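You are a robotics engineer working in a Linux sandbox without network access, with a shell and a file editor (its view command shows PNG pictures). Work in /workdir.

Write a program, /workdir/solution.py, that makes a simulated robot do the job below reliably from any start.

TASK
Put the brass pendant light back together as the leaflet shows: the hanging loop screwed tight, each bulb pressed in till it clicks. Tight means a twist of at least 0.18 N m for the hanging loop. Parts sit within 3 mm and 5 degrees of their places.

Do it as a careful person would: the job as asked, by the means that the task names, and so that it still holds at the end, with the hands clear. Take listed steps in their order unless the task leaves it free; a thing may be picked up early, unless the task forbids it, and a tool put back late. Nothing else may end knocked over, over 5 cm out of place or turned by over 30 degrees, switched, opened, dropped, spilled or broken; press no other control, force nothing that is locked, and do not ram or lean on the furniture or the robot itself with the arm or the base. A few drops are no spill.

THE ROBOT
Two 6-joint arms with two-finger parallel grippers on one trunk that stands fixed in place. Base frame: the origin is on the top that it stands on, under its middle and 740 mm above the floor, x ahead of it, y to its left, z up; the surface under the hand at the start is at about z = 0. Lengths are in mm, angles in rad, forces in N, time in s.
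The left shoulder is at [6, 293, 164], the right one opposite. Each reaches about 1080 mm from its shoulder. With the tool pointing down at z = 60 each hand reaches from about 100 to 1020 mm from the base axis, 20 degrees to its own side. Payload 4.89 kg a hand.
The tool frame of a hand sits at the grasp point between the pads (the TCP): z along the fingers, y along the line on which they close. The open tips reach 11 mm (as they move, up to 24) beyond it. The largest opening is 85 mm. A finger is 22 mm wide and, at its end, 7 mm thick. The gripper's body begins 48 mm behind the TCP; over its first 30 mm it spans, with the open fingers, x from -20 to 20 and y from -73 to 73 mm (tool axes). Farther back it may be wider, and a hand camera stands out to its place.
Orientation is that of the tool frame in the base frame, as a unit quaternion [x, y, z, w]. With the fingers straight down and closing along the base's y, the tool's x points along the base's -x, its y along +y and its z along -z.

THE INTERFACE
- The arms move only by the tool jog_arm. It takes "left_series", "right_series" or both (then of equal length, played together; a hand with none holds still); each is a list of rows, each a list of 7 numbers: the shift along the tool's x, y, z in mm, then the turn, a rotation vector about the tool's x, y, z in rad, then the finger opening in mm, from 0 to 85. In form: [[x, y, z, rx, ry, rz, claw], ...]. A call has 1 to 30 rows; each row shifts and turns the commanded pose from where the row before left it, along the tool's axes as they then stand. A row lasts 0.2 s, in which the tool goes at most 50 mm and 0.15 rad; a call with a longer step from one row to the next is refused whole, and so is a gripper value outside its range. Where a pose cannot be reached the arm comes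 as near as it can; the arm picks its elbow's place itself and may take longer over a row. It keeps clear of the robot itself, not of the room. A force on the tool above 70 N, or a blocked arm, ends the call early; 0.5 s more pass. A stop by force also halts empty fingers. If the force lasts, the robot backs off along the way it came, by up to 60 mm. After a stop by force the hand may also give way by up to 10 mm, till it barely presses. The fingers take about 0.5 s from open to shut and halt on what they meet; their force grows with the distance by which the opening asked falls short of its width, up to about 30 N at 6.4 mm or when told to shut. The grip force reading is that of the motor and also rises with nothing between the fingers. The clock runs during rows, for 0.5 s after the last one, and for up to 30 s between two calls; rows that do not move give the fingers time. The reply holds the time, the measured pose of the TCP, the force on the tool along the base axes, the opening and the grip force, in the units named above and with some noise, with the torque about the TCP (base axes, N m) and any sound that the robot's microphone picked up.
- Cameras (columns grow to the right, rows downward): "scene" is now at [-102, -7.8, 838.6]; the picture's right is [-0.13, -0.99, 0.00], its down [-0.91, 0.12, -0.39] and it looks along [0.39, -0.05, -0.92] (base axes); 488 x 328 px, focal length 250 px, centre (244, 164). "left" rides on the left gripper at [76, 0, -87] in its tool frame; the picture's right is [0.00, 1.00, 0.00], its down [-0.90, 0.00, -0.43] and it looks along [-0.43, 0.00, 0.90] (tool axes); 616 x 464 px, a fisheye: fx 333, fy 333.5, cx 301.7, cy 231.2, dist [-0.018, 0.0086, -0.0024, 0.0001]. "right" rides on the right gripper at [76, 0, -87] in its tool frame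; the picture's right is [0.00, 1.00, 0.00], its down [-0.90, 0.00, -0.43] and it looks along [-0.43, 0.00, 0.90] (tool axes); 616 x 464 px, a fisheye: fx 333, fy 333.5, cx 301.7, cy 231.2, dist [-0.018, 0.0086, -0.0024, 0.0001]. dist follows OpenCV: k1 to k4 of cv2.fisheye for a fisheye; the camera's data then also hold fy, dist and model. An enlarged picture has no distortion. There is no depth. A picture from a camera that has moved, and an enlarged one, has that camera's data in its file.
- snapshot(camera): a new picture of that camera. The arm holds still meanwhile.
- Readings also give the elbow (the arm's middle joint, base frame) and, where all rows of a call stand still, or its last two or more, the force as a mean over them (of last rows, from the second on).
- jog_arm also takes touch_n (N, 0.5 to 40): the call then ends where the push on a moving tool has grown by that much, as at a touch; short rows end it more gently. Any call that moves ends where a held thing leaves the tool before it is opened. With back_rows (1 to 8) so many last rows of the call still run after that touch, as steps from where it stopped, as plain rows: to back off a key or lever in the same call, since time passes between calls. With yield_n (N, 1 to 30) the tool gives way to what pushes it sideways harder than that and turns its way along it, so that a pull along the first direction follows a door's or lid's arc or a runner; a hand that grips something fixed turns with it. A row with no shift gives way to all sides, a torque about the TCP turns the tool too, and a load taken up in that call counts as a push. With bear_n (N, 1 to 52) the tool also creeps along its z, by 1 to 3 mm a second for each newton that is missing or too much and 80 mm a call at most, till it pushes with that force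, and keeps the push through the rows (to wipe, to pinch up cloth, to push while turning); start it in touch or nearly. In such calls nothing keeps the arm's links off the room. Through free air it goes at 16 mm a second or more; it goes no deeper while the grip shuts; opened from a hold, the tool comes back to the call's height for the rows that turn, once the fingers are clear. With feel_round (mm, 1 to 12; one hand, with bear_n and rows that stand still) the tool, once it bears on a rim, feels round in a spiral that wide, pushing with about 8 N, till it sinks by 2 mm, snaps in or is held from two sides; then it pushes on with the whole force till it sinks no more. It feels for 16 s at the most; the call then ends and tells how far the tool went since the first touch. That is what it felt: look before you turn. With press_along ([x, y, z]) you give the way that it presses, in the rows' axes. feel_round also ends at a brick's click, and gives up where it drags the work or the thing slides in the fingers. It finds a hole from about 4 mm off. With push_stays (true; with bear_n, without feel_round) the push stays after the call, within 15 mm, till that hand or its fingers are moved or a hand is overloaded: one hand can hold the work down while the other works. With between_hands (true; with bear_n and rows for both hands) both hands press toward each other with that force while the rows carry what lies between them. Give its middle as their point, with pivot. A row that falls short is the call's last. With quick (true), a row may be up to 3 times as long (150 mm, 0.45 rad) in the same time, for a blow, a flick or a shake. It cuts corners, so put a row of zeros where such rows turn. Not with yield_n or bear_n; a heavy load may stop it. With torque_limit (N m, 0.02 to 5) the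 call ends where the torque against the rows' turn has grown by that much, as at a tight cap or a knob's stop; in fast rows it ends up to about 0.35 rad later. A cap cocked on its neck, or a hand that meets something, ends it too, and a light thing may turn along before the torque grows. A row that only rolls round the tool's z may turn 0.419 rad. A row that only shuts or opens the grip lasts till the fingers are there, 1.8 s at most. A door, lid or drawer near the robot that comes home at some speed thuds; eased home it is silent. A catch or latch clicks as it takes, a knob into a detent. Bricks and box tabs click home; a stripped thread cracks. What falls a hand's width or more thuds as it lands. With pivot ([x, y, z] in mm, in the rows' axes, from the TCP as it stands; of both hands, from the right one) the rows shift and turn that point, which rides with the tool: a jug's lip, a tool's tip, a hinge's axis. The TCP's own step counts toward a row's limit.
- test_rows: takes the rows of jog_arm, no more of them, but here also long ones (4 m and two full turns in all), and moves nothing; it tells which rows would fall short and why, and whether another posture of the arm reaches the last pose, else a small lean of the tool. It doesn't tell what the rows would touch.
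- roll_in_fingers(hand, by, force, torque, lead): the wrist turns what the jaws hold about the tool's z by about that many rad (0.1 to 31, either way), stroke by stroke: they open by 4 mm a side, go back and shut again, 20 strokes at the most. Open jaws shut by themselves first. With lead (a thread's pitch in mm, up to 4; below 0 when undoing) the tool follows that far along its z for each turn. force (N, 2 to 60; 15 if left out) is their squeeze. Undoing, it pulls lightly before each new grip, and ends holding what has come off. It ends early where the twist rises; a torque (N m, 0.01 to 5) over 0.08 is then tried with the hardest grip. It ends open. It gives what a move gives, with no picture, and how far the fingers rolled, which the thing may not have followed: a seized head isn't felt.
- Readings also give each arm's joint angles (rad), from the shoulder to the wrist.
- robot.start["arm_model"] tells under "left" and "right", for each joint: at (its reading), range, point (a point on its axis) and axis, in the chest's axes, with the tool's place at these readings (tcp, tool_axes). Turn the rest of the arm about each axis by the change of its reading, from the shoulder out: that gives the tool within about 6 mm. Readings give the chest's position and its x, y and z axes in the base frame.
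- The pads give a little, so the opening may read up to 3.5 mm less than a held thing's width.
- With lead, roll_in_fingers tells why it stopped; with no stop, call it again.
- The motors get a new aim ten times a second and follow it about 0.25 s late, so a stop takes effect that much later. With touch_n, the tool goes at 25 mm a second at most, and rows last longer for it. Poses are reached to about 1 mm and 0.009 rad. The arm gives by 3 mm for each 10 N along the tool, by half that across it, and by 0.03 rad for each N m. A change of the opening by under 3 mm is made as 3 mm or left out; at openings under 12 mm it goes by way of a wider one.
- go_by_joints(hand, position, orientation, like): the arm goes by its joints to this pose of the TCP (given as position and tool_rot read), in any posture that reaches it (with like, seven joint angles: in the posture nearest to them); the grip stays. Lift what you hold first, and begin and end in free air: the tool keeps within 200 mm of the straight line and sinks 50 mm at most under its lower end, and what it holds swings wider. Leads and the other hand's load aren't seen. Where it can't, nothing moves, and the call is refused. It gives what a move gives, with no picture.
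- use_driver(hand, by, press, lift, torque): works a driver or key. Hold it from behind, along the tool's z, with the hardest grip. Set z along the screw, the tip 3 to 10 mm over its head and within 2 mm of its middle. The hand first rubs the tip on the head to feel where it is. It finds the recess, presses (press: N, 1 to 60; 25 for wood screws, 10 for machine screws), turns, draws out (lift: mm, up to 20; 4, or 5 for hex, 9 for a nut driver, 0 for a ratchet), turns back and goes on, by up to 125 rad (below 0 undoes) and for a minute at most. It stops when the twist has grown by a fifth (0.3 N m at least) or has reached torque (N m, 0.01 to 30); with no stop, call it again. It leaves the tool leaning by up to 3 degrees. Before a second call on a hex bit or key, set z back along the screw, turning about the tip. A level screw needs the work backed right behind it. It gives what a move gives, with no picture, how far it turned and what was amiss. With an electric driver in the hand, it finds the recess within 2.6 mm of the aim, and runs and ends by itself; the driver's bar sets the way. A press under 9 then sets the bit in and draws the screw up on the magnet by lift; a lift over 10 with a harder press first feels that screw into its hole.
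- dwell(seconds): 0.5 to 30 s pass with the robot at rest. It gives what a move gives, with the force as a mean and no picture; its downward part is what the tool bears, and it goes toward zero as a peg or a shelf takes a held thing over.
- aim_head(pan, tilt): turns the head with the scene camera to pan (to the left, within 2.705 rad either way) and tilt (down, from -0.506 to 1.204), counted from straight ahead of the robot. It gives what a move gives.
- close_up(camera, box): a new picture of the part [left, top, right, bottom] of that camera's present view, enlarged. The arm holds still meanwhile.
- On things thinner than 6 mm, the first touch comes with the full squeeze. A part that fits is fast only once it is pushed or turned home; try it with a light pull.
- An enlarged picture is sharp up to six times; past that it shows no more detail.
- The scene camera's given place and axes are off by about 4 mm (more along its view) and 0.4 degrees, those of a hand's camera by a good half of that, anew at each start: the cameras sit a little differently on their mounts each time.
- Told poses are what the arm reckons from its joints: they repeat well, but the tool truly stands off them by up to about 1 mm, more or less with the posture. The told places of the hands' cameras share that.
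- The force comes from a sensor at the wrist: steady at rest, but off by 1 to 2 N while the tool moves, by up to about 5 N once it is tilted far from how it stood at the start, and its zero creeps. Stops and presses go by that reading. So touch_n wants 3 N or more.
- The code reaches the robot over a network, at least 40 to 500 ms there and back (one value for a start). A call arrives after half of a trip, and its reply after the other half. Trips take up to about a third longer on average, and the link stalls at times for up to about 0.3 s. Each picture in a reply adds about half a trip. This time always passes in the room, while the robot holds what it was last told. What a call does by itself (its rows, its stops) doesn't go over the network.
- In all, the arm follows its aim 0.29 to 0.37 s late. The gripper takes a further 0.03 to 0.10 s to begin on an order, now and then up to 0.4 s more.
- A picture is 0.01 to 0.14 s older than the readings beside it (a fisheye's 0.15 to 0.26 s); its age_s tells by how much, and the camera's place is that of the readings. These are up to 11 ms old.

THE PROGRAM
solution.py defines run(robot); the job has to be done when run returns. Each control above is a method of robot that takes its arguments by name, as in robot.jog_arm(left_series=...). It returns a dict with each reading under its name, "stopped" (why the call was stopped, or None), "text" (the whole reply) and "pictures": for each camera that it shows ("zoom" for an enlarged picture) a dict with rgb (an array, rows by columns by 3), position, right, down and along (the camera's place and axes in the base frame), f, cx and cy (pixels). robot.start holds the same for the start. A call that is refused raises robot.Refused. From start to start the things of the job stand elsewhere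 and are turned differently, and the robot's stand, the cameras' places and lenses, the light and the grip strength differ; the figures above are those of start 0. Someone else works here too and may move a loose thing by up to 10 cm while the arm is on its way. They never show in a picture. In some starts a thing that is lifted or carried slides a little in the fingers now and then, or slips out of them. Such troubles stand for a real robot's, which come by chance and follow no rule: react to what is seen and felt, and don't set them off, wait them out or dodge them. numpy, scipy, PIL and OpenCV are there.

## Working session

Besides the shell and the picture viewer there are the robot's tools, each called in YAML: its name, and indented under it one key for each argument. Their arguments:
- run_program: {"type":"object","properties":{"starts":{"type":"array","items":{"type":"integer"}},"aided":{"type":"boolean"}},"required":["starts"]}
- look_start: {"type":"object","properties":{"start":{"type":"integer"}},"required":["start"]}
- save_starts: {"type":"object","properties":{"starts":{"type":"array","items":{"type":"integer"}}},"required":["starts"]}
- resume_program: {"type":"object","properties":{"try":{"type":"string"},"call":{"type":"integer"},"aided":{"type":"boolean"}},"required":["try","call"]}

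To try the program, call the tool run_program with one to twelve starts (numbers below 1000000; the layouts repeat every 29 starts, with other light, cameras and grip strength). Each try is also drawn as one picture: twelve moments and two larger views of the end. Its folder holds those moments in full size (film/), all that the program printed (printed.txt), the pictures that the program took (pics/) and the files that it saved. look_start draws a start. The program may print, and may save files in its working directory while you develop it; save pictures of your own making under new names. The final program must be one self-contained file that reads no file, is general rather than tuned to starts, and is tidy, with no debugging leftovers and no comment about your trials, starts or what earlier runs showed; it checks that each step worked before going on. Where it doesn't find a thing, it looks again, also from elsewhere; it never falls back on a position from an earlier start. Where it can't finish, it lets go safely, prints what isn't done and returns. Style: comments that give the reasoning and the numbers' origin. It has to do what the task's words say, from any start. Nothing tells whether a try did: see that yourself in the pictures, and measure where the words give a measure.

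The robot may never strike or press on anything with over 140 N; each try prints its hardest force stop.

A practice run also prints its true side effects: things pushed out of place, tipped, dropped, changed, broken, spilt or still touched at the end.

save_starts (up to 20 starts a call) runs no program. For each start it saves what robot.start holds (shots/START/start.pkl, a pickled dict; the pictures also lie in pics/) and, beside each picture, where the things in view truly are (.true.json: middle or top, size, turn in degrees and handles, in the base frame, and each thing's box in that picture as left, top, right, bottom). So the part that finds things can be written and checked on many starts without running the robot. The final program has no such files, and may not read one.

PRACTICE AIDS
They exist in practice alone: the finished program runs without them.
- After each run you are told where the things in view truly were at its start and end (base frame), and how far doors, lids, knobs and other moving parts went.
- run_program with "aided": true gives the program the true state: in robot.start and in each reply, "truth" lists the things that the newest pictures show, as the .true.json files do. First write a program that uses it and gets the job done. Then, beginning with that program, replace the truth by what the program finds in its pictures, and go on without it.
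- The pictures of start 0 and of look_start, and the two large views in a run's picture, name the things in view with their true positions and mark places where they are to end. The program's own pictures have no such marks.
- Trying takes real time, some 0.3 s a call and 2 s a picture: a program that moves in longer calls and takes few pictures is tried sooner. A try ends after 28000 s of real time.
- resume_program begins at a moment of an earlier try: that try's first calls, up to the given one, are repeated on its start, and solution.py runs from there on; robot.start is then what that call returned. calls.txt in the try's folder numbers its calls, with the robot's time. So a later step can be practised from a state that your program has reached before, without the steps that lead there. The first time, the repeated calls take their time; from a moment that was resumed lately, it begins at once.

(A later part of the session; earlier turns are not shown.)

```bash
cd /workdir; cat src/h_plan.py
```

```text
# ----------------------------------------------------------------------------------------------
# Plans: how to take a part, and how to bring it onto its peg or to a better place on the table
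# ----------------------------------------------------------------------------------------------

PAD_HALF = 11.0
TIGHT_GAP, GOOD_GAP = 1.5, 9.0
SLIDE = 10.0                  # a carried part is given this much more room, as it may slide in the fingers
LIFT = TRAVEL_HEIGHT + SLIDE
HOVER, RELEASE = 25.0, 12.0   # a part waits so high over its peg; the fingers open by so much to let go
YAWS = np.arange(24) * np.pi / 12
PARKED = {hand: (vec(400, 500 * side, 410), tool_axes(0, -0.35)) for hand, side in SIDE.items()}


def lean_of(held):
    """The lean of the tool at which a part, given in the tool's axes, stands upright."""
    return np.arctan2(-held.axis[0], -held.axis[2])


def upright_pose(held, foot, yaw):
    """The tool's pose that holds a part upright with the middle of its lower end at `foot`."""
    axes = tool_axes(yaw, lean_of(held))
    axes = turn(np.cross(axes @ held.axis, UP)) @ axes
    return foot - axes @ held.origin, axes


def carried(held, position, axes):
    """A part given in the tool's axes, with the tool at this pose."""
    return Part(held.kind, position + axes @ held.origin, axes @ held.axis)


def awkward(joints):
    """A small cost, in mm of gap, for a wrist that is wound up or bent far."""
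    return 0.3 * joints[..., 5] ** 2 + 1.5 * (joints[..., 4] - np.pi / 2) ** 2


class Way:
    """A way between a pose and free air: a first leg (often none), then straight up.

    gap: the least room that the arm has on it; corners: the shifts from the pose
    """

    def __init__(self, room, position, axes, opening, load=None, rise=None, legs=None):
        self.gap = -99.0
        rise = rise or max(TRAVEL_HEIGHT + 25 - position[2], 60)
        if legs is None:
            legs = [0 * UP, -45 * axes[:, 2]] + [reach * out + 3 * UP for reach in (25, 55) for out in CIRCLE[::2]]
        for leg in legs:
            corners = [leg, leg * (1, 1, 0) + rise * UP]
            shifts = np.vstack([np.linspace(0 * UP, leg, int(norm(leg) / 7) + 1)[:-1],
                                leg + np.outer(np.linspace(0, 1, 11) ** 1.4, corners[1] - leg)])
            joints = solve_joints(room.hand, position + shifts, axes)
            if not abs(np.diff(joints, axis=0)).max() < 0.4:
                continue
            gaps = room.clearance(joints, opening)
            if load is not None:
                # The part may touch its neighbour where it lies; then it shall come no nearer.
                points = position + shifts[:, None] + load[:, :3] @ axes.T
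                own = (room.to_things(points.reshape(-1, 3)).reshape(points.shape[:2]) - load[:, 3]).min(1)
                gaps = np.minimum(gaps, own + max(5 - own[0], 0))
            if gaps.min() > self.gap + 1.5 or self.gap < TIGHT_GAP <= gaps.min():
                self.gap, self.corners, self.joints = gaps.min(), corners, joints[-1]
            if self.gap > min(gaps[0] - 1, 4):
                break


class Grasp:
    """The tool's pose to take a part by a point; `held` is the part in the tool's axes.

    width: how wide the part is there; inset: how far the fingertips are to reach past the point
    """

    def __init__(self, part, point, width, inset, axes):
        self.part, self.width, self.axes = part, width, axes
        # The point lies `aside` from the pad's lower long edge and `inset` from its end;
        # nearer to that corner where the corner would else come within 1 mm of the table.
        sine, cosine = abs(axes[2, 0]), -axes[2, 2]
        room, aside = point[2] - 1 - abs(axes[2, 1]) * (width / 2 + 11), PAD_HALF
        if aside * sine + inset * cosine > room:
            aside = np.clip(room / max(2 * sine, 1e-6), 5, PAD_HALF)
            inset = max((room - aside * sine) / cosine, 2.5)
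        self.position = point - axes @ vec(np.sign(axes[2, 0]) * (aside - PAD_HALF), 0, fingertip(width) - inset)
        self.held = Part(part.kind, (part.origin - self.position) @ axes, part.axis @ axes)
        self.across = axes_about(part.axis)[:, 1] @ axes  # where the loop's ring lies, in the tool's axes

    def follow(self, before):
        """Moves along with its part, which was measured anew and lay as `before` till then."""
        spin = turn((self.part.yaw - before.yaw) * UP) if not self.part.standing or self.part.kind is LOOP else np.eye(3)
        self.position, self.axes = self.part.middle + spin @ (self.position - before.middle), spin @ self.axes

    def find_ways(self, room, room_with_part):
        """Finds the opening and the ways in and out. Returns the least gap on them."""
        self.hand, self.gap = room.hand, -99.0
        joints = solve_joints(room.hand, self.position, self.axes)
        # The fingers open 7 mm wide of the part on either side, or 3 mm where there is little room.
        wide, narrow = (room.clearance(joints, self.width + extra)[0] for extra in (14, 6))
        self.opening = self.width + (14 if wide > min(narrow - 1, 5) else 6)
        self.way_in = Way(room_with_part, self.position, self.axes, self.opening)
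        if self.way_in.gap >= TIGHT_GAP:
            self.way_out = Way(room, self.position, self.axes, self.width, self.held.balls(), rise=LIFT)
            self.gap = min(self.way_in.gap, self.way_out.gap)
        return self.gap


TILTS = np.radians(np.arange(-60, 61, 15))


def round_grasps(part, grip, width, tilt):
    """Lists of grasps across the part's axis; all in one list hold it alike."""
    point, inset = part.origin + grip * part.axis, part.kind.inset
    if part.standing:
        yaws = YAWS if part.kind is not LOOP else part.yaw + vec(-1, 1) * np.pi / 2  # the pads either side of its ring
        return [[Grasp(part, point, width, inset, tool_axes(yaw, tilt)) for yaw in yaws]] if part.kind is not LOOP or not tilt else []
    families = [[Grasp(part, point, width, inset, turn(roll * part.axis) @ tool_axes(yaw, tilt)) for roll in (0, -0.15, 0.15, -0.3, 0.3)]
                for yaw in part.yaw + vec(0, np.pi)]
    # Pads that lie along the loop would meet its ring, which is wider than its nut.
    return [grasps for grasps in families if part.kind is not LOOP or abs(lean_of(grasps[0].held)) > 1.05]


def fitting_grasps(part):
    """Pairs of a cost and of grasps with which a part can go straight onto its peg."""
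    kind, families = part.kind, []
    ends = [part] + ([Part(kind, part.origin + kind.height * part.axis, -part.axis)] if kind.either_way_up and not part.standing else [])
    for end, (rank, grip), tilt in itertools.product(ends, enumerate(kind.grips), TILTS):
        for grasps in round_grasps(end, grip, kind.width_at(grip), tilt):
            lean = abs(lean_of(grasps[0].held))
            for grasp in grasps:
                grasp.part = part
            if lean < 1.95:
                # For a lying part half way is best: the hand then leans as much at the lamp as at the table.
                families.append((2 * rank + (4 * lean if part.standing else 2 * abs(lean - np.pi / 4)), grasps))
    return families


def shifting_grasps(part):
    """Pairs of a cost and of grasps that are good enough to move a part on the table, also out of a corner."""
    kind, families = part.kind, []
    for tilt in TILTS:
        cost = 3 * abs(tilt)
        for grip in kind.grips:
            families += [(cost, grasps) for grasps in round_grasps(part, grip, kind.width_at(grip), tilt)]
        if not part.standing:
            for grip, width in kind.end_grips:
                families += [(cost + 3, grasps) for grasps in round_grasps(part, grip, width, tilt)]
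            if kind.height < 60:
                across = part.yaw + np.pi / 2
                families += [(cost + 4, [Grasp(part, part.middle, kind.height, 7, tool_axes(yaw, tilt))])
                             for yaw in (across, across + np.pi)]
        elif kind is DISH and part.axis[2] > 0 and abs(tilt) < 0.3:
            # By its wall, with one finger in the cup, where a flat pad bridges 2.4 mm of the curve.
            families += [(cost + 4, [Grasp(part, part.origin + 11 * UP + side * 27 * axes[:, 1], 5.5, 4, axes)
                                     for axes in (tool_axes(yaw, tilt) for yaw in YAWS)]) for side in (-1, 1)]
    return families


class Placing:
    """The tool's yaw at a peg, with the way along which the open hand leaves again."""

    def __init__(self, peg, yaw, gap, way_off):
        self.peg, self.yaw, self.gap, self.way_off = peg, yaw, gap, way_off


def entry_height(kind):
    """The height at which a part's lower end begins to pass over what is on its peg."""
    return BULB.seat + BULB.height if kind is SHADE else ROD_TOP if kind.count == 1 else SOCKET_TOP


class Scene:
    """What is known of the table, and the plans that follow from it."""

    def __init__(self, table, lamp, leaflet, rack):
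        self.table, self.lamp, self.leaflet, self.rack = table, lamp, leaflet, rack
        self.loose, self.fitted = [], {}  # parts on the table; (kind, peg) -> part on the lamp
        self.failed = []                  # (hand, joint angles) of grasps and placings not to try again

    def changed(self, gone=(), added=(), fitted=()):
        """A copy without some parts, with more loose ones, and with more on the lamp."""
        scene = copy.copy(self)
        scene.loose = [part for part in self.loose if part not in gone] + list(added)
        scene.fitted = {key: part for key, part in self.fitted.items() if part not in gone}
        scene.fitted.update({key: self.seated(*key) for key in fitted})
        return scene

    def forget(self, part):
        self.loose = [other for other in self.loose if other is not part]
        self.fitted = {key: other for key, other in self.fitted.items() if other is not part}

    def seated(self, kind, peg):
        return Part(kind, self.lamp.peg(peg) + kind.seat * UP)

    def open_pegs(self, kind):
        return [peg for peg in ([None] if kind.count == 1 else range(3)) if (kind, peg) not in self.fitted]

    def missing(self, kind):
        return len(self.open_pegs(kind)) - sum(part.kind is kind for part in self.loose)

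    def near_lamp(self, part):
        return min(norm((part.middle - self.lamp.peg(peg))[:2]) for peg in (None, 0, 1, 2)) < 100

    def in_the_way(self, kind, peg):
        """The loose parts that stand too close to where a part is to come down."""
        points = self.seated(kind, peg).wires()[::3].reshape(-1, 3)
        return [part for part in self.loose if part.distance(points).min() < 5]

    def note_failure(self, hand, position, axes):
        self.failed.append((hand, solve_joints(hand, position, axes)[0]))

    @contextlib.contextmanager
    def attempt(self, hand, position, axes):
        """Notes the tool's pose as failed if the enclosed steps run into trouble."""
        try:
            yield
        except Trouble:
            self.note_failure(hand, position, axes)
            raise

    def has_failed(self, hand, joints):
        """For rows of joint angles: whether an attempt has failed with the arm standing so, whatever the hand's roll."""
        before = np.reshape([other[:5] for side, other in self.failed if side == hand], (-1, 1, 5))
        return (abs(before - np.atleast_2d(joints)[:, :5]).max(2) < 0.1).any(0)

    def room(self, hand, other_joints=None):
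        """The obstacles for one hand; the other one is parked unless its joint angles are given."""
        if other_joints is None:
            other_joints = solve_joints(OTHER[hand], *PARKED[OTHER[hand]])[0]
        things = [self.lamp, self.leaflet, self.rack, *self.loose, *self.fitted.values()]
        return Obstacles(hand, other_joints, [thing for thing in things if thing], self.lamp.centre[1])

    def hands_for(self, place):
        return sorted(SIDE, key=lambda hand: -SIDE[hand] * (place[1] + 0.3 * self.lamp.centre[1]))

    def viewpoints(self, hand, part, yaw):
        """Poses from which the hand's camera looks down on a part, the freest sight first."""
        rest, room, options = self.changed(gone=[part]).room(hand), self.room(hand), []
        marks = part.wires().reshape(-1, 3)[::53]
        marks = marks[marks[:, 2] >= np.median(marks[:, 2])]
        for aside in (0 * UP, *(75 * CIRCLE[::4])):
            sight = np.linspace(marks, part.middle + aside + 260 * UP, 45)
            hidden = (rest.to_things(sight.reshape(-1, 3)).reshape(sight.shape[:2]) < -1).any(0).mean()
            # Leaning back a little puts what lies under the camera well inside its picture.
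            poses = [(part.middle + aside + height * UP - axes @ MOUNT, axes) for height in (235, 300)
                     for axes in (tool_axes(yaw + spin * np.pi / 4, -0.2) for spin in (0, 1, -1, 2, -2, 4))]
            gaps = room.clearance(solve_joints(hand, *map(np.array, zip(*poses))), 85)
            options += [(hidden + norm(aside) / 500, pose) for pose, gap in zip(poses, gaps) if gap > GOOD_GAP + 3][:1]
        return [pose for _, pose in sorted(options, key=lambda option: option[0])]

    # Taking a part and bringing it onto its peg

    def best_grasp(self, hand, part, grasps):
        """The freest of these grasps, or None."""
        room, whole = self.changed(gone=[part]).room(hand), self.room(hand)
        joints = solve_joints(hand, [g.position for g in grasps], np.array([g.axes for g in grasps]))
        gaps = room.clearance(joints, grasps[0].width + 6)
        gaps[self.has_failed(hand, joints)] = -99
        # Each failure of this hand makes the other one a better choice.
        costs = awkward(joints) + [12 * abs(g.axes[2, 1]) for g in grasps] + 3 * sum(side == hand for side, _ in self.failed)
        best = None
        for i in np.argsort(np.nan_to_num(costs) - np.minimum(gaps, GOOD_GAP + 6))[:5]:
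            grasp = copy.copy(grasps[i])
            if gaps[i] >= TIGHT_GAP and grasp.find_ways(room, whole) >= TIGHT_GAP:
                # The way in counts the part itself, which is 4 to 7 mm from the fingers.
                grasp.merit = min(gaps[i], GOOD_GAP) + min(grasp.gap, 5) - costs[i] - 2 * bool(norm(grasp.way_out.corners[0]))
                if best is None or grasp.merit > best.merit:
                    best = grasp
                if grasp.gap > 4:
                    break
        return best

    def placings(self, hand, held, width):
        """The ways to bring a held part down onto a free peg, the freest first."""
        kind, room, found = held.kind, self.room(hand), []
        travel = entry_height(kind) + HOVER - kind.seat
        for peg in self.open_pegs(kind):
            if self.in_the_way(kind, peg):
                continue
            poses = [upright_pose(held, self.seated(kind, peg).origin, yaw) for yaw in YAWS]
            joints = solve_joints(hand, *map(np.array, zip(*poses)))
            gaps = room.clearance(joints, width + 8)
            gaps[self.has_failed(hand, joints)] = -99
            merits = np.minimum(gaps, GOOD_GAP + 6) - np.nan_to_num(awkward(joints))
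            after = self.changed(fitted=[(kind, peg)]).room(hand)
            for i in [i for i in np.argsort(-merits) if gaps[i] >= TIGHT_GAP][:3]:
                position, axes = poses[i]
                down = Way(room, position, axes, width, rise=travel, legs=[0 * UP])
                off = Way(after, position, axes, width + RELEASE, rise=70, legs=[-45 * axes[:, 2], 0 * UP])
                if min(down.gap, off.gap) >= TIGHT_GAP:
                    found.append((merits[i], Placing(peg, YAWS[i], gaps[i], off)))
        return [placing for _, placing in sorted(found, key=lambda pair: -pair[0])]

    def direct_grasp(self, part):
        """The best grasp that brings a part straight onto a free peg, or None. Its merit counts both ends."""
        best, families, rest = None, fitting_grasps(part), self.changed(gone=[part])
        options = [(cost + 2 * rank, hand, grasps) for rank, hand in enumerate(self.hands_for(part.middle)) for cost, grasps in families]
        for cost, hand, grasps in sorted(options, key=lambda option: option[0]):
            if best and best.merit > 2 * GOOD_GAP + 2 - cost:
                break
            grasp = self.best_grasp(hand, part, grasps)
            for placing in rest.placings(hand, grasp.held, grasp.width)[:1] if grasp else ():
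                grasp.merit += min(placing.gap, GOOD_GAP) - cost
                if best is None or grasp.merit > best.merit:
                    best = grasp
        return best

    def grasp_in_place(self, part):
        """A grasp, as upright as may be, for a part that is on its peg."""
        for (_, grasps), hand in itertools.product(sorted(fitting_grasps(part), key=lambda pair: pair[0]), self.hands_for(part.middle)):
            grasp = self.best_grasp(hand, part, grasps)
            if grasp:
                return grasp
        self.failed.clear()
        raise Trouble(f"no way was found to take hold of the {part.kind.name} again")

    # Moving a part to a better place on the table

    def free_spots(self, near):
        """Places on the table with room all round, those close to `near` first."""
        places = TABLE_GRID[::10, ::10].reshape(-1, 3)
        places = places[(places[:, 0] > 150) & ((places[:, :2] > self.table[0] + 90) & (places[:, :2] < self.table[1] - 90)).all(1)]
        room = self.room("left")
        space = np.min([room.to_things(places + height * UP) for height in (10, 70)]
                       + [norm(places - self.lamp.centre) - ARM_REACH - 40]
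                       + [norm((places - SHOULDER[hand])[:, :2]) - 170 for hand in SIDE], 0)
        order = np.argsort(norm(places - near * (1, 1, 0)) - 4 * np.minimum(space, 90))
        chosen = []
        for place in places[order][space[order] > 50]:
            if all(norm(place - other) > 70 for other in chosen):
                chosen.append(place)
        return chosen[:8]

    def layings(self, grasp, held):
        """Yields (tool position, tool axes, part) for putting down what was taken with this grasp.

        It comes to rest in its usual way if the hand can turn it so, else in the next best.
        """
        kind, hand, room = held.kind, grasp.hand, self.room(grasp.hand)
        spots, rise_before = self.free_spots(grasp.part.middle), carried(grasp.held, grasp.position, grasp.axes).rise
        for rise in kind.rests:
            if abs(held.axis[1]) < 0.1:
                leans = {round(lean_of(held) + side * (UPRIGHT - rise), 2) for side in (1, -1)}
                tilted = [axes for axes in (tool_axes(0, lean) for lean in leans) if axes[2, 2] < -0.4]
            else:
                tilted = [grasp.axes] if abs(rise - rise_before) < 0.1 else []
            for turn_rank, place, axes in itertools.product(range(12), spots, tilted):
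                every = np.array([turn(yaw * UP) @ axes for yaw in YAWS[::2]])
                parts = [kind.resting(place, rise, carried(held, place, turned).yaw) for turned in every]
                positions = np.array([part.origin - turned @ held.origin for part, turned in zip(parts, every)])
                joints = solve_joints(hand, positions, every)
                i = np.argsort(awkward(joints))[5 * turn_rank % 12]
                if not self.has_failed(hand, joints[i])[0] \
                        and Way(room, positions[i], every[i], grasp.width + RELEASE, legs=[0 * UP]).gap > GOOD_GAP:
                    yield positions[i], every[i], parts[i]

    def at_turn_of(self, kind):
        """The scene as it will be when the steps before this kind's are done."""
        earlier = LEAFLET_ORDER[:LEAFLET_ORDER.index(kind)]
        return self.changed(gone=[part for part in self.loose if part.kind in earlier],
                            fitted=[(other, peg) for other in earlier for peg in self.open_pegs(other)])

    def will_do(self, part):
        """Whether a part is out of the way of the others, and can be taken with some ease when its turn comes."""
        if any(part in self.in_the_way(DISH, peg) for peg in self.open_pegs(DISH)):
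            return False
        grasp = self.at_turn_of(part.kind).direct_grasp(part)
        return grasp is not None and grasp.gap > 3

    def shifting_grasp(self, part):
        """The best grasp after which a part can be put down where it will do, or None."""
        rest, grasps = self.changed(gone=[part]), []
        for hand, (cost, family) in itertools.product(SIDE, shifting_grasps(part)):
            grasp = self.best_grasp(hand, part, family)
            if grasp:
                grasp.merit -= cost
                grasps.append(grasp)
        grasps.sort(key=lambda grasp: -grasp.merit)
        for grasp in grasps[:4]:
            if rest.good_laying(grasp, grasp.held):
                return grasp
        # A part that has to be turned over needs two moves; the first only lays it on its side.
        return next((grasp for grasp in grasps for _, _, laid in itertools.islice(rest.layings(grasp, grasp.held), 1)
                     if abs(laid.rise - part.rise) > 1), None)

    def good_laying(self, grasp, held):
        return next((laying for laying in itertools.islice(self.layings(grasp, held), 12)
                     if self.changed(added=laying[2:]).will_do(laying[2])), None)

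    def next_move(self, kind):
        """What to do next toward fitting this kind: a grasp, and whether its part goes onto the lamp."""
        # What lies close to the lamp gets harder to reach with each part that is fitted, so it is moved early.
        for part in self.loose:
            if part.kind is not kind and not part.ready and self.near_lamp(part):
                part.ready = self.will_do(part)
                grasp = None if part.ready else self.shifting_grasp(part)
                if grasp:
                    return grasp, False
        parts = [part for part in self.loose if part.kind is kind]
        if not parts:
            raise Trouble(f"a {kind.name} was not found")
        grasps = [grasp for grasp in map(self.direct_grasp, parts) if grasp]
        if grasps:
            return max(grasps, key=lambda grasp: grasp.merit + 5 * self.near_lamp(grasp.part)), True
        neighbours = sorted((other for other in self.loose if other not in parts),
                            key=lambda other: min(other.distance(part.middle[None])[0] for part in parts))
        for part in parts + [other for other in neighbours if min(other.distance(part.middle[None])[0] for part in parts) < 80]:
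            grasp = self.shifting_grasp(part)
            if grasp:
                return grasp, False
        self.failed.clear()  # what has failed once is worth another try now
        raise Trouble(f"no way was found to take the {kind.name}")
```

```bash
cd /workdir; cat src/i_eyes.py src/e_arm.py
```

```text
# ----------------------------------------------------------------------------------------------
# The robot: moving through free air, and looking
# ----------------------------------------------------------------------------------------------

# (x, y to the hand's own side, yaw, lean) of the TCP, 410 mm up. With the first three each hand
# covers its half of the table; the others look again from elsewhere.
SURVEY = (((560, 270, 0, -0.35), (400, 90, 0, -0.35), (170, 170, 0, -0.25)),
          ((640, 480, 0, -0.1), (620, 60, 0, -0.1), (260, 0, -0.8, -0.3), (150, 620, 1.2, -0.3)))


class Observer:
    """Moves the arms about and keeps the scene up to date from what their cameras see."""

    def __init__(self, robot):
        self.robot, self.readings = robot, dict(robot.start)
        self.arms = {hand: Arm(robot, hand, self.readings) for hand in SIDE}
        self.lenses = {hand: Picture(robot.start["pictures"][hand]) for hand in SIDE}
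        self.mounts = {hand: (MOUNT, MOUNT_AXES) for hand in SIDE}
        self.scene = None
        self.pegs = {}  # (hand, peg) -> its foot point as that hand sees it

    def room(self, hand):
        other = self.arms[OTHER[hand]].joints
        return self.scene.room(hand, other) if self.scene else Obstacles(hand, other, [])

    def travel(self, hand, position, axes, opening=None, held=None, then=()):
        """Goes to a pose, high over the loose parts. Returns False, unmoved, if there is no way.

        held: the part in the fingers; then: further poses that must be within reach from there
        """
        arm, room = self.arms[hand], self.room(hand)
        opening = arm.opening if opening is None else opening
        narrow = min(opening, arm.opening)
        hand_with = (float(arm.read("width")), held.balls() + vec(0, 0, 0, SLIDE)) if held else (narrow,)
        for path in find_paths(room, arm.joints, solve_joints(hand, position, axes)[0], *hand_with):
            poses = arm.along(pace(room, path, *hand_with), (position, axes))
            short = arm.first_short(poses, then)
            if short is None:
                # The fingers open only once the hand is there; the still rows let it settle for a picture.
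                arm.glide(poses + poses[-1:], [narrow] * (len(poses) - 2) + [opening] * 3)
                return True
            if any(norm(short[0] - place) < 1 for place, _ in [poses[-1], *then]):
                break  # another path would not help
        return False

    def park(self, hand):
        """Puts a hand high up on its own side, out of the other's way."""
        if norm(self.arms[hand].position - PARKED[hand][0]) > 20 and not self.travel(hand, *PARKED[hand], 85):
            raise Trouble(f"the {hand} hand finds no way back")

    def placed(self, hand, picture, position):
        """A hand camera's picture, put at the camera's true place."""
        axes = picture.axes @ MOUNT_AXES.T
        return picture.placed(position + axes @ self.mounts[hand][0], axes @ self.mounts[hand][1])

    def snapshot(self, hand):
        """The raw picture with where the hand and the whole robot were."""
        picture = Picture(self.robot.snapshot(camera=hand)["pictures"][hand])
        joints = {side: arm.joints for side, arm in self.arms.items()}
        openings = {side: float(np.clip(arm.read("width"), 0, 85)) for side, arm in self.arms.items()}
        return hand, picture, self.arms[hand].read("position"), robot_balls(joints, openings)

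    def camera(self, hand):
        """A hand's camera where it is now."""
        position, axes = self.arms[hand].measured
        return self.lenses[hand].placed(position + axes @ self.mounts[hand][0], axes @ self.mounts[hand][1])

    def close_up(self, hand, parts):
        """An enlarged picture of some parts (or any points), with 10 mm to spare round them."""
        points = np.vstack([part.wires().reshape(-1, 3) if isinstance(part, Part) else part for part in parts])
        camera = self.camera(hand)
        box = camera.box(points, 10 * camera.focal[0] / norm(points[0] - camera.position))
        picture = Picture(self.robot.close_up(camera=hand, box=box)["pictures"]["zoom"])
        return self.placed(hand, picture, self.arms[hand].read("position"))

    def views(self, shots):
        """The snapshots that show the table, sorted by colour."""
        views = []
        for hand, picture, position, robot in shots:
            with contextlib.suppress(Trouble):
                views.append(View(self.placed(hand, picture, position), robot))
        return views

    def calibrate(self, shots):
        """Each camera sits a little off its told place; its own pictures of the open pads tell by how much."""
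        for hand in SIDE:
            found = []
            for picture in [self.lenses[hand]] + [shot[1] for shot in shots if shot[0] == hand]:
                with contextlib.suppress(Trouble):
                    found.append(find_mount(picture, 85))
            if found:
                # A busy background can mislead one picture, so only those that agree are averaged.
                places, axes = map(np.array, zip(*found))
                apart = norm(places[:, None] - places)
                agreed = apart[apart.sum(1).argmin()] < 1
                self.mounts[hand] = places[agreed].mean(0), Rotation.from_matrix(axes[agreed]).mean().as_matrix()

    def fly_over(self, places):
        shots = []
        for hand, side in SIDE.items():
            self.park(OTHER[hand])
            for x, y, yaw, lean in places:
                if self.travel(hand, vec(x, side * y, 410), tool_axes(side * yaw, lean), 85):
                    shots.append(self.snapshot(hand))
        return shots

    def cover_known(self, view):
        """Masks all in a view that is neither bare table nor a loose part, but for the rack."""
        view.cover_floor(self.scene.table)
        if self.scene.leaflet:
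            view.cover_balls(self.scene.leaflet.balls())
        for thing in [self.scene.lamp, *self.scene.fitted.values()]:
            view.cover(thing.wires())

    def find_scene(self, shots):
        """The table and what stands fixed on it, or None without the lamp."""
        views = self.views(shots)
        table, leaflet = find_table(views), find_leaflet(views)
        for view in views:
            view.cover_floor(table)
            if leaflet:
                view.cover_balls(leaflet.balls())
        lamp = find_lamp(views)
        return lamp and Scene(table, lamp, leaflet, None)

    def update(self, shots, whole=False, any_rest=False):
        """Brings the loose parts up to date; the rack too if the `whole` table is in the pictures."""
        scene, views = self.scene, self.views(shots)
        for view in views:
            self.cover_known(view)
        if whole:
            scene.rack = find_rack(views) or scene.rack
        for view in views if scene.rack else ():
            view.cover(scene.rack.wires())
        scene.loose = find_parts(views, scene.loose, {kind: len(scene.open_pegs(kind)) for kind in LEAFLET_ORDER}, any_rest)

    def survey(self):
        """Looks over the whole table, and again from elsewhere as long as something is missing."""
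        shots = []
        for places in SURVEY:
            shots += self.fly_over(places)
            if self.scene is None:
                self.calibrate(shots)
                self.scene = self.find_scene(shots)
            for any_rest in (False, True) if self.scene else ():
                self.update(shots, whole=True, any_rest=any_rest)
                if not any(map(self.scene.missing, LEAFLET_ORDER)):
                    return
        if self.scene is None:
            raise Trouble("the lamp was not found")

    def measure_pegs(self):
        """Each hand measures the rod and the sockets from straight above, where errors of height do not tell."""
        lamp = self.scene.lamp
        for hand in ("right", "left"):
            self.park(OTHER[hand])
            for peg in (0, 1, 2, None):
                foot, body = lamp.peg(peg), HUB if peg is None else SOCKET
                for axes in (tool_axes(yaw, -0.2) for yaw in (0, -0.8, 0.8, -1.6, 1.6)):
                    position = foot + 310 * UP - axes @ self.mounts[hand][0]
                    if self.travel(hand, position, axes, 85):
                        found, share = fit_peg(self.close_up(hand, [foot + 60 * UP + 30 * CIRCLE]), body, foot)
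                        if share > CLEAR_SHARE:
                            self.pegs[hand, peg] = found
                            break
        if len({peg for _, peg in self.pegs}) < 2:
            raise Trouble("the lamp's rod and sockets were not seen clearly")
        values = least_squares(lambda v: np.ravel([Lamp(v, v[2]).peg(peg) - found for (_, peg), found in self.pegs.items()]),
                               [*lamp.centre[:2], lamp.yaw], loss="soft_l1").x
        self.scene.lamp = Lamp(values, values[2])
        # The two hands differ by a millimetre or so; a measurement that strays farther is a false one.
        self.pegs = {key: found for key, found in self.pegs.items() if norm(found - self.scene.lamp.peg(key[1])) < 2.5}

    def peg(self, hand, peg):
        return self.pegs.get((hand, peg), self.scene.lamp.peg(peg))

    def hiding(self, hand, part):
        """A function for the distance from points to whatever may hide a part from this hand's camera."""
        room, arm = self.scene.changed(gone=[part]).room(hand), self.arms[hand]
        (position, axes), opening = arm.measured, arm.opening
        return lambda points: np.minimum(room.to_things(points), to_fingers((points - position) @ axes, opening))

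    def is_gone(self, hand, part):
        """Whether a loose part's place is well in sight of this hand's camera, and the part is not there."""
        frame, hiding = axes_about(part.axis), self.hiding(hand, part)
        eye = (self.camera(hand).position - part.origin) @ frame
        whole, seen = (len(outline_of(part.kind.bodies, screens)(eye)[0]) for screens in ([], [Screen(hiding, part.origin, frame)]))
        return seen > 0.35 * whole and fit_resting(self.close_up(hand, [part]), part, hiding, 4)[1] < FAINT_SHARE

    def height_on_peg(self, hand, part, least_share, bodies=None):
        """How far a part on a peg stands above where it should, or None if it is not seen there.

        The hand looks from where it is, if that is close by, and else from above.
        """
        self.park(OTHER[hand])
        close_by = [None] if norm(self.arms[hand].position - part.middle) < 150 else []
        for pose in close_by + self.scene.viewpoints(hand, part, part.yaw)[:2]:
            if pose is None or self.travel(hand, *pose, 85):
                picture = self.close_up(hand, [part, part.middle[None] + 15 * UP])
                height, share = fit_seated(picture, part, bodies or part.kind.bodies, self.hiding(hand, part))
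                if share > least_share:
                    return height
        return None

    def measure(self, hand, picture, part, reach):
        """Corrects a loose part's pose from an enlarged picture. Returns whether it was seen."""
        found, share = fit_resting(picture, part, self.hiding(hand, part), reach)
        if share > CLEAR_SHARE:
            part.origin, part.axis = found.origin, found.axis
        return share > CLEAR_SHARE

    def inspect(self, hand, part, yaw=0.0):
        """Looks down on a part, to see that it is still there and to measure it and its neighbours."""
        self.park(OTHER[hand])
        looks = 0
        for pose in self.scene.viewpoints(hand, part, yaw):
            if looks == 3 or not self.travel(hand, *pose, 85):
                continue
            looks += 1
            shots, known = [self.snapshot(hand)], self.scene.loose
            self.update(shots)
            # One view can miss a part far off. Unless it was found elsewhere, it counts till its own turn.
            for other in known:
                if other is not part and other not in self.scene.loose and self.scene.missing(other.kind):
                    self.scene.loose.append(other)
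            if part not in self.scene.loose:
                raise Trouble(f"the {part.kind.name} has been moved")
            near = [other for other in self.scene.loose if other is not part and other.distance(part.middle[None])[0] < 65]
            if not part.standing:
                self.find_ends(shots, part, near)
            picture = self.close_up(hand, [part, *near])
            if self.measure(hand, picture, part, 7):
                for other in near:
                    self.measure(hand, picture, other, 5)
                return
        if looks:
            self.scene.forget(part)
        raise Trouble(f"the {part.kind.name} was not seen clearly")

    def find_ends(self, shots, part, near):
        """Matches a lying part anew in a close picture, which tells its two ends apart better than the survey."""
        for view in self.views(shots):
            self.cover_known(view)
            for other in near:
                view.cover(other.wires())
            score, found = match_part([view], part.kind, part.middle, part.rise, part.yaw + np.arange(16) * np.pi / 8, 8)
            if score > 0.42:
                part.origin, part.axis = found.origin, found.axis


class Arm:
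    """One arm: turns poses into rows, and keeps track of the commanded pose that rows start from."""

    def __init__(self, robot, hand, readings):
        self.robot, self.hand, self.readings = robot, hand, readings
        self.position, self.axes = self.measured
        self.opening = float(np.clip(self.read("width"), 0, 85))
        self.sounds = []

    def read(self, name):
        return np.array(self.readings[f"{self.hand}_{name}"], float)

    @property
    def measured(self):
        return self.read("position"), Rotation.from_quat(self.read("tool_rot")).as_matrix()

    @property
    def joints(self):
        return np.delete(self.read("joint angles"), 2)

    def line(self, position, axes=None, step=ROW_SHIFT, start=None):
        """Poses, one for each row, straight to this pose from `start` or the commanded pose."""
        first, first_axes = start or (self.position, self.axes)
        rotation = np.zeros(3) if axes is None else turn_between(first_axes, axes)
        count = int(np.ceil(max(norm(position - first) / step, norm(rotation) / ROW_TURN, 1e-6)))
        return [(first + (position - first) * share, first_axes @ turn(rotation * share))
                for share in np.arange(1, count + 1) / count]

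    def through(self, places, axes=None, step=ROW_SHIFT):
        """Poses, one for each row, from place to place."""
        poses = self.stay()
        for place in places:
            poses += self.line(place, axes, step, poses[-1])
        return poses[1:]

    def along(self, joints, goal):
        """Poses, one for each row, through rows of joint angles; the last two make way for the exact pose `goal`."""
        poses = self.stay() + list(zip(*arm_chain(self.hand, joints)[:2]))[:-2] + [goal] * 2
        return [pose for before, after in zip(poses, poses[1:]) for pose in self.line(*after, step=49.5, start=before)]

    def stay(self, rows=1):
        return [(self.position, self.axes)] * rows

    def rows(self, poses, openings):
        before = self.stay() + list(poses[:-1])
        return [[*map(float, axes.T @ (pose[0] - position)), *map(float, turn_between(axes, pose[1])), float(opening)]
                for (position, axes), pose, opening in zip(before, poses, openings)]

    def first_short(self, *stretches):
        """Asks the robot whether it would follow these lists of poses, thinned out to the 30 rows of one call.

        Returns the first pose that it would not reach, or None.
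        """
        stretches = [poses for poses in stretches if len(poses)]
        poses = [poses[i] for poses in stretches
                 for i in np.unique(np.linspace(len(poses) - 1, 0, 30 // len(stretches)).round().astype(int))]
        try:
            reply = self.robot.test_rows(**{f"{self.hand}_series": self.rows(poses, [self.opening] * len(poses))})
        except self.robot.Refused:
            return poses[0]
        row = re.search(r"fall short\D*(\d+)", reply["text"])
        return row and poses[int(row[1]) - 1]

    def call(self, control, **arguments):
        """Runs one of the robot's controls and notes its readings and sounds."""
        try:
            reply = getattr(self.robot, control)(**arguments)
        except self.robot.Refused as refusal:
            raise Trouble(f"the robot refused a move: {refusal}") from refusal
        self.readings.update(reply)
        self.sounds += re.findall(r"heard: (.*)", reply["text"])
        return reply

    def has_clicked(self):
        return any("snap" in sound or "click" in sound for sound in self.sounds)

    def play(self, poses, opening=None, **options):
        """Runs one row for each pose. Returns why the robot stopped early, or None.

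        opening: one value for all rows or one for each. Raises Trouble if a pose was out of reach.
        """
        openings = np.broadcast_to(self.opening if opening is None else opening, len(poses))
        for first in range(0, len(poses), 30):
            some = slice(first, first + 30)
            reply = self.call("jog_arm", **{f"{self.hand}_series": self.rows(poses[some], openings[some])}, **options)
            self.position, self.axes = poses[some][-1]
            self.opening = float(openings[some][-1])
            if reply["stopped"] or "bear_n" in options or "out of reach" in reply["text"]:
                self.position, self.axes = self.measured
            if reply["stopped"]:
                return reply["stopped"]
            if "out of reach" in reply["text"]:
                raise Trouble(f"the {self.hand} hand cannot reach a pose")
        return None

    def glide(self, poses, opening=None):
        """A move through free air, where any stop is trouble."""
        stopped = self.play(poses, opening)
        if stopped:
            raise Trouble(f"the {self.hand} hand was {stopped}")
        # Rounded readings let the reckoned command drift. The arm itself rests within 0.5 mm and
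        # 0.009 rad of the command, so only a part of the difference is taken over.
        position, axes = self.measured
        self.position = self.position + 0.5 * (position - self.position)
        self.axes = self.axes @ turn(0.15 * turn_between(self.axes, axes))

    def grip(self, opening):
        """Moves the fingers and gives them the time to get there."""
        self.play(self.stay(3), opening)
        return float(self.read("width"))

    def back_along(self, poses):
        """Goes back to the first of these poses, from whichever of them it has come to."""
        reached = int(np.argmin([norm(position - self.position) for position, _ in poses]))
        self.play(self.through([position for position, _ in poses[:reached + 1:3][::-1]], poses[0][1]))
```

```bash
cd /workdir; cat src/d_kin.py
```

```text
# ----------------------------------------------------------------------------------------------
# The arms. Link lengths and joint ranges are those of robot.start["arm_model"]; its third joint
# is fixed and left out. Link thicknesses and the gripper's shape were measured in pictures.
# ----------------------------------------------------------------------------------------------

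SIDE = {"left": 1, "right": -1}
OTHER = {"left": "right", "right": "left"}
SHOULDER = {hand: vec(60, 420 * side, 164) for hand, side in SIDE.items()}
UPPER_ARM, FOREARM, WRIST_OFFSET, WRIST_LINK, HAND_LENGTH = 425.0, 392.0, 134.0, 100.0, 242.0
# The ranges less a little. The elbow and the middle wrist joint also stay off their stretched
# positions, where a small step of the tool needs a large one of the joints.
JOINT_LOW = vec(-2.92, -1.60, 0.30, -1.10, 0.30, -3.00)
JOINT_HIGH = vec(2.92, 1.90, 2.82, 4.70, 2.84, 3.00)


def arm_chain(hand, joints):
    """For rows of joint angles: the TCP, the tool's axes and the links as (end, end, radius)."""
    side, q = SIDE[hand], np.atleast_2d(joints).T[..., None]
    ahead = np.cos(q[0]) * vec(1, 0, 0) - side * np.sin(q[0]) * vec(0, 1, 0)
    across = -side * np.cross(UP, ahead)

    def ray(angle):
        return np.sin(angle) * ahead + np.cos(angle) * UP

    shoulder = SHOULDER[hand] + 0 * ahead
    elbow = shoulder + UPPER_ARM * ray(q[1])
    first = elbow + FOREARM * ray(q[1] + q[2]) + 7 * across
    second = first + (WRIST_OFFSET - 7) * across
    pitch = q[1] + q[2] - q[3] + np.pi / 2
    link = ray(pitch)
    third = second + WRIST_LINK * link
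    z = ray(pitch + np.pi / 2) * np.sin(q[4]) + across * np.cos(q[4])
    x = -link * np.cos(q[5]) + side * np.cross(z, link) * np.sin(q[5])
    links = [(shoulder - 130 * UP, shoulder + 10 * UP, 64), (shoulder + 38 * across, shoulder + 152 * across, 61),
             (shoulder + 138 * across, elbow + 138 * across, 52), (elbow + 10 * across, elbow + 150 * across, 60),
             (elbow + 7 * across, first, 42), (first - 20 * across, second, 41),
             (second - 15 * link, third, 41), (third - 15 * z, third + 110 * z, 40)]
    return third + HAND_LENGTH * z, np.stack([x, np.cross(z, x), z], -1), links


def tool_pose(hand, joints):
    position, axes, _ = arm_chain(hand, joints)
    return position[0], axes[0]


def solve_joints(hand, positions, axes):
    """Joint angles for rows of tool poses, elbow up as at the start; NaN where there are none."""
    side, positions = SIDE[hand], np.atleast_2d(positions)
    axes = np.broadcast_to(axes, (len(positions), 3, 3))
    x, z = axes[..., 0], axes[..., 2]
    wrist = positions - HAND_LENGTH * z - SHOULDER[hand]
    with np.errstate(invalid="ignore"):
        bearing = np.arctan2(wrist[:, 1], wrist[:, 0]) + side * np.arcsin(WRIST_OFFSET / norm(wrist[:, :2]))
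        ahead = np.stack([np.cos(bearing), np.sin(bearing), 0 * bearing], 1)
        across = -side * np.cross(UP, ahead)
        bend = np.arccos(np.clip((z * across).sum(1), -1, 1))
        pitch = np.arctan2(-z[:, 2], (z * ahead).sum(1))
        link = np.sin(pitch)[:, None] * ahead + np.cos(pitch)[:, None] * UP
        wrist = wrist - WRIST_LINK * link
        out, up = (wrist * ahead).sum(1), wrist[:, 2]
        elbow = np.arccos((out ** 2 + up ** 2 - UPPER_ARM ** 2 - FOREARM ** 2) / (2 * UPPER_ARM * FOREARM))
        lift = np.arctan2(out, up) - np.arctan2(FOREARM * np.sin(elbow), UPPER_ARM + FOREARM * np.cos(elbow))
        roll = np.arctan2(side * (np.cross(link, x) * z).sum(1), -(link * x).sum(1))
        joints = np.stack([-side * bearing, lift, elbow, lift + elbow - pitch + np.pi / 2, bend, roll], 1)
        middle = (JOINT_LOW + JOINT_HIGH) / 2
        joints = (joints - middle + np.pi) % (2 * np.pi) - np.pi + middle
        joints[~((joints >= JOINT_LOW) & (joints <= JOINT_HIGH)).all(1)] = np.nan
    return joints


def fingertip(opening):
    """How far the tips reach past the TCP: they swing on 57 mm links, 11 mm when open, 24 when shut."""
    return np.sqrt(57.15 ** 2 - (opening / 2 - 5.1) ** 2) - 32.8


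def hand_balls(opening):
    """The gripper with its camera as balls (x, y, z, radius) in the tool's axes."""
    half, tip = opening / 2, fingertip(opening)
    finger = [(x, half + 3.4, tip - z, 3.5) for x in (-7.7, -2.6, 2.6, 7.7) for z in np.linspace(3.5, 38, 7)]
    finger += [(x, half + 9.6, tip - z, 3.8) for x in (-4, 4) for z in np.linspace(10, 40, 6)]
    joint, knuckle = vec(half + 7, tip - 44), vec(half + 25, tip - 50)
    for start, end, reach in ((joint, knuckle, 7), (joint, vec(12, -77), 12),
                              (knuckle, vec(55 + 0.13 * opening, -62 - 0.27 * opening), 10)):
        finger += [(x, *point, 8) for x in (-reach, 0, reach) for point in np.linspace(start, end, 4)]
    body = [(0, y, -63, 15) for y in (-14, 0, 14)] + [(0, y, -85, 20) for y in (-44, -22, 0, 22, 44)]
    body += [(*(27 * heading(a))[:2], -113, 13) for a in np.arange(8) * np.pi / 4]
    body += [(-42, 0, -95, 19), (-42, 0, -110, 19), (52, 0, -116, 9), (82, 0, -99, 24)]
    return np.vstack([finger, np.array(finger) * vec(1, -1, 1, 1), body])


# ----------------------------------------------------------------------------------------------
# What the arms must keep clear of
# ----------------------------------------------------------------------------------------------

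ROBOT_MARGIN = 22.0  # kept from the other arm; the robot itself refuses poses at about 15 mm
SELF_MARGIN = 30.0   # kept from the own base and upper arm; the robot refuses poses at 10 to 35 mm
LINK_MARGIN = 10.0   # the links are known less well than the hand, so they keep this much more
MAST = [(vec(0, 0, 100), vec(-180, 0, 850), 24), (vec(-150, 0, 850), vec(-110, 0, 850), 70)] \
    + [(vec(-115, y, 95), vec(60, y, 95), 14) for y in (-19, 0, 19)]
ROBOT_FEET = [Placed([Solid((0, 0), (0, radius), (top, radius), (top, 0))], place * (1, 1, 0))
              for place, radius, top in ((0 * UP, 53, 90), (SHOULDER["left"], 77, 35), (SHOULDER["right"], 77, 35))]
ROOM_REACH = 780.0   # shelves and other benches begin some 850 mm to either side of the lamp


def robot_balls(joints, openings):
    """The whole robot as balls (x, y, z, radius), from each hand's joint angles and opening."""
    capsules, balls = MAST + [(0 * UP, 80 * UP, 53)], []
    for hand in SIDE:
        position, axes, links = arm_chain(hand, joints[hand])
        capsules = capsules + [(start[0], end[0], radius) for start, end, radius in links]
        balls += [[*(position[0] + axes[0] @ ball[:3]), ball[3]] for ball in hand_balls(openings[hand])[:-1]]
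        balls += [[*(SHOULDER[hand] * (1, 1, 0) + 60 * out + 17 * UP), 20] for out in CIRCLE]
    balls += [[*point, radius] for start, end, radius in capsules
              for point in np.linspace(start, end, int(2 * norm(end - start) / radius) + 2)]
    return np.array(balls)


class Obstacles:
    """The room as one arm meets it, with the other arm at rest. Each of the `things` tells its distance from points."""

    def __init__(self, hand, other_joints, things, middle=0.0):
        self.hand, self.things, self.middle = hand, list(things) + ROBOT_FEET, middle
        position, axes, links = arm_chain(OTHER[hand], other_joints)
        self.other_arm = [(start[0], end[0], radius) for start, end, radius in links]
        self.other_arm += [(position[0] + axes[0] @ vec(*start), position[0] + axes[0] @ vec(*end), radius)
                           for start, end, radius in (((0, -50, -5), (0, 50, -5), 30), ((0, -55, -60), (0, 55, -60), 35),
                                                      ((-40, 0, -100), (82, 0, -100), 26))]

    def to_things(self, points):
        """Distance from points to the things on the table and to the camera mast."""
        nearest = to_capsules(points, MAST)
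        low = points[:, 2] < LEAFLET_TOP + Solid.MARGIN
        near = points[low]
        found = np.min([thing.distance(near) for thing in self.things], 0)
        nearest[low] = np.minimum(nearest[low], np.where(found < Solid.MARGIN - 1, found, np.inf))
        return nearest

    def arm_balls(self, joints, opening, load):
        """For rows of joint angles: the middles of balls that fill the arm, their radii, and the links.

        Also tells how many of the balls, from the first on, make up the hand, and the hand with the wrist.
        """
        position, axes, links = arm_chain(self.hand, joints)
        balls = hand_balls(opening) if load is None else np.vstack([hand_balls(opening), load])
        points, radii = [position[:, None] + np.einsum("nij,mj->nmi", axes, balls[:, :3])], [balls[:, 3]]
        for start, end, radius in links[:0:-1]:
            shares = np.linspace(0, 1, int(norm(end[0] - start[0]) / 36) + 2)[:, None]
            points.append(start[:, None] + shares * (end - start)[:, None])
            radii.append(np.full(len(shares), float(radius)))
        return np.concatenate(points, 1), np.concatenate(radii), links, len(balls), sum(map(len, radii[:4]))

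    def lowest(self, joints, opening, load=None):
        """For rows of joint angles: the height of the lowest point of the hand, its load and the wrist."""
        points, radii, _, _, in_wrist = self.arm_balls(joints, opening, load)
        return (points[..., 2] - radii)[:, :in_wrist].min(1)

    def clearance(self, joints, opening, load=None):
        """For rows of joint angles: the smallest gap to anything, less the margins; -99 without a pose.

        load: balls in the tool's axes for a part in the fingers. The table counts only when it
        would be touched, because the fingertips have to come within a millimetre or two of it.
        """
        joints = np.atleast_2d(joints)
        result = np.full(len(joints), -99.0)
        valid = ~np.isnan(joints).any(1)
        if not valid.any():
            return result
        points, radii, links, in_hand, in_wrist = self.arm_balls(joints[valid], opening, load)
        padded = radii + LINK_MARGIN * (np.arange(len(radii)) >= in_hand)
        gap = (self.to_things(points.reshape(-1, 3)).reshape(points.shape[:2]) - padded).min(1)
        # Every fourth of the small balls is enough against the robot, with its wide margins.
        few = np.flatnonzero((radii > 9) | (np.arange(len(radii)) % 4 == 0))
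        wrist, hand = few[few < in_wrist], few[few < in_hand]
        robot = np.min([(to_capsules(points[:, few], self.other_arm) - radii[few]).min(1) - ROBOT_MARGIN,
                        (to_capsules(points[:, hand], links[3:5]) - radii[hand]).min(1) - ROBOT_MARGIN,
                        ROOM_REACH - (abs(points[..., 1] - self.middle) + radii).max(1)], 0)
        own = (to_capsules(points[:, wrist], links[:3]) - radii[wrist]).min(1) - SELF_MARGIN
        # Where these wide margins are kept, they shall not pass for too narrow a gap. But the
        # robot's own limits are known only roughly, so poses close to them stay second choice.
        gap = np.min([gap] + [np.where(spare < 0, spare, 2 + spare / 2 + spare ** 2 / 60) for spare in (robot, own)], 0)
        floor = (points[..., 2] - padded - 5 * (radii > 12)).min(1)
        result[valid] = np.where(floor < 0.3, np.minimum(gap, floor - 1), gap)
        return result


# ----------------------------------------------------------------------------------------------
# Paths
# ----------------------------------------------------------------------------------------------

ROW_SHIFT, ROW_TURN = 48.0, 0.145  # just under the limits of a row
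TRAVEL_HEIGHT = 115.0              # above the tallest loose part, wherever someone may have put it
TRAVEL_GAP = 15.0


def rows_needed(hand, start, end):
    """How many rows a straight move in joint angles takes."""
    position, axes, _ = arm_chain(hand, np.linspace(start, end, 9))
    shifts = norm(np.diff(position, axis=0))
    turns = np.arccos(np.clip((np.einsum("nij,nij->n", axes[1:], axes[:-1]) - 1) / 2, -1, 1))
    return max(1, int(np.ceil(8.3 * max(shifts.max() / ROW_SHIFT, turns.max() / ROW_TURN))))


def shifted(hand, joints, shifts):
    """Joint angles for the same tool axes at each of the shifts from the pose of `joints`."""
    position, axes = tool_pose(hand, joints)
    found = solve_joints(hand, position + np.atleast_2d(shifts), axes)
    with np.errstate(invalid="ignore"):
        found[abs(found - joints).max(1) > 1.5] = np.nan  # a joint would have to go the other way round
    return found


def find_paths(obstacles, start, goal, opening, load=None):
    """Yields the corner points, in joint angles, of free paths high over the loose parts.

    The first goes straight if it can. The next rise at both ends, higher and higher;
    the last go by way of one more point, drawn at random.
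    """
    hand, gaps = obstacles.hand, obstacles.clearance([start, goal], opening, load)
    if gaps[1] < 0:
        return
    ends, heights = arm_chain(hand, [start, goal])[0], obstacles.lowest([start, goal], opening, load)

    def free(first, second):
        joints = np.linspace(first, second, 3 * rows_needed(hand, first, second) + 1)
        for some in (joints[2::5], joints):
            if len(some):
                # Close to an end the path need only be as free and as high as that end itself.
                away = norm(arm_chain(hand, some)[0][:, None] - ends)
                gap = np.maximum(gaps + away / 6, np.minimum(gaps + away / 2, 0)).min(1) - 1.5
                height = (heights + away / 3).min(1) - 1.5
                if (obstacles.lowest(some, opening, load) < np.minimum(height, TRAVEL_HEIGHT)).any() \
                        or (obstacles.clearance(some, opening, load) < np.minimum(gap, TRAVEL_GAP)).any():
                    return False
        return True

    def raised(joints, level):
        """The steps straight up to this level, as far as they are free."""
        rise = level - tool_pose(hand, joints)[0][2]
        steps = [joints]
        if rise > 5:
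            for step in shifted(hand, joints, np.outer(np.linspace(0, rise, int(rise / 47) + 2)[1:], UP)):
                if np.isnan(step).any() or not free(steps[-1], step):
                    break
                steps.append(step)
        return steps

    if free(start, goal):
        yield [start, goal]
    options, yielded = [], -np.inf
    for level in np.arange(ends[:, 2].min() + 45, max(ends[:, 2].max() + 60, 480), 45):
        options.append((raised(start, level), raised(goal, level)[::-1]))
        if level > yielded + 150 and free(options[-1][0][-1], options[-1][1][0]):
            yielded = level
            yield options[-1][0] + options[-1][1]
    random = np.random.default_rng(0)
    for spread in (0.3, 0.3, 0.6, 0.6, 0.6, 1.0, 1.0, 1.0):
        up, down = options[random.integers(len(options))]
        between = up[-1] + random.uniform(0, 1, (60, 6)) * (down[0] - up[-1]) + random.normal(0, spread, (60, 6))
        between = np.clip(between, JOINT_LOW, JOINT_HIGH)
        between = between[obstacles.clearance(between, opening, load) > TRAVEL_GAP]
        for point in sorted(between, key=lambda q: rows_needed(hand, up[-1], q) + rows_needed(hand, q, down[0])):
            if free(up[-1], point) and free(point, down[0]):
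                yield up + [point] + down
                break


def pace(obstacles, corners, opening, load=None):
    """Joint angles for each row of a path.

    The arm lags some 0.3 s and so cuts corners: it waits a row at each, and goes at half speed near things.
    """
    rows = []
    for first, second in zip(corners, corners[1:]):
        halves = np.linspace(first, second, 2 * rows_needed(obstacles.hand, first, second) + 1)[1:]
        keep = obstacles.clearance(halves, opening, load) < 2 * TRAVEL_GAP
        keep[1::2] = True
        rows += [*halves[keep], second]
    return np.array(rows)
```

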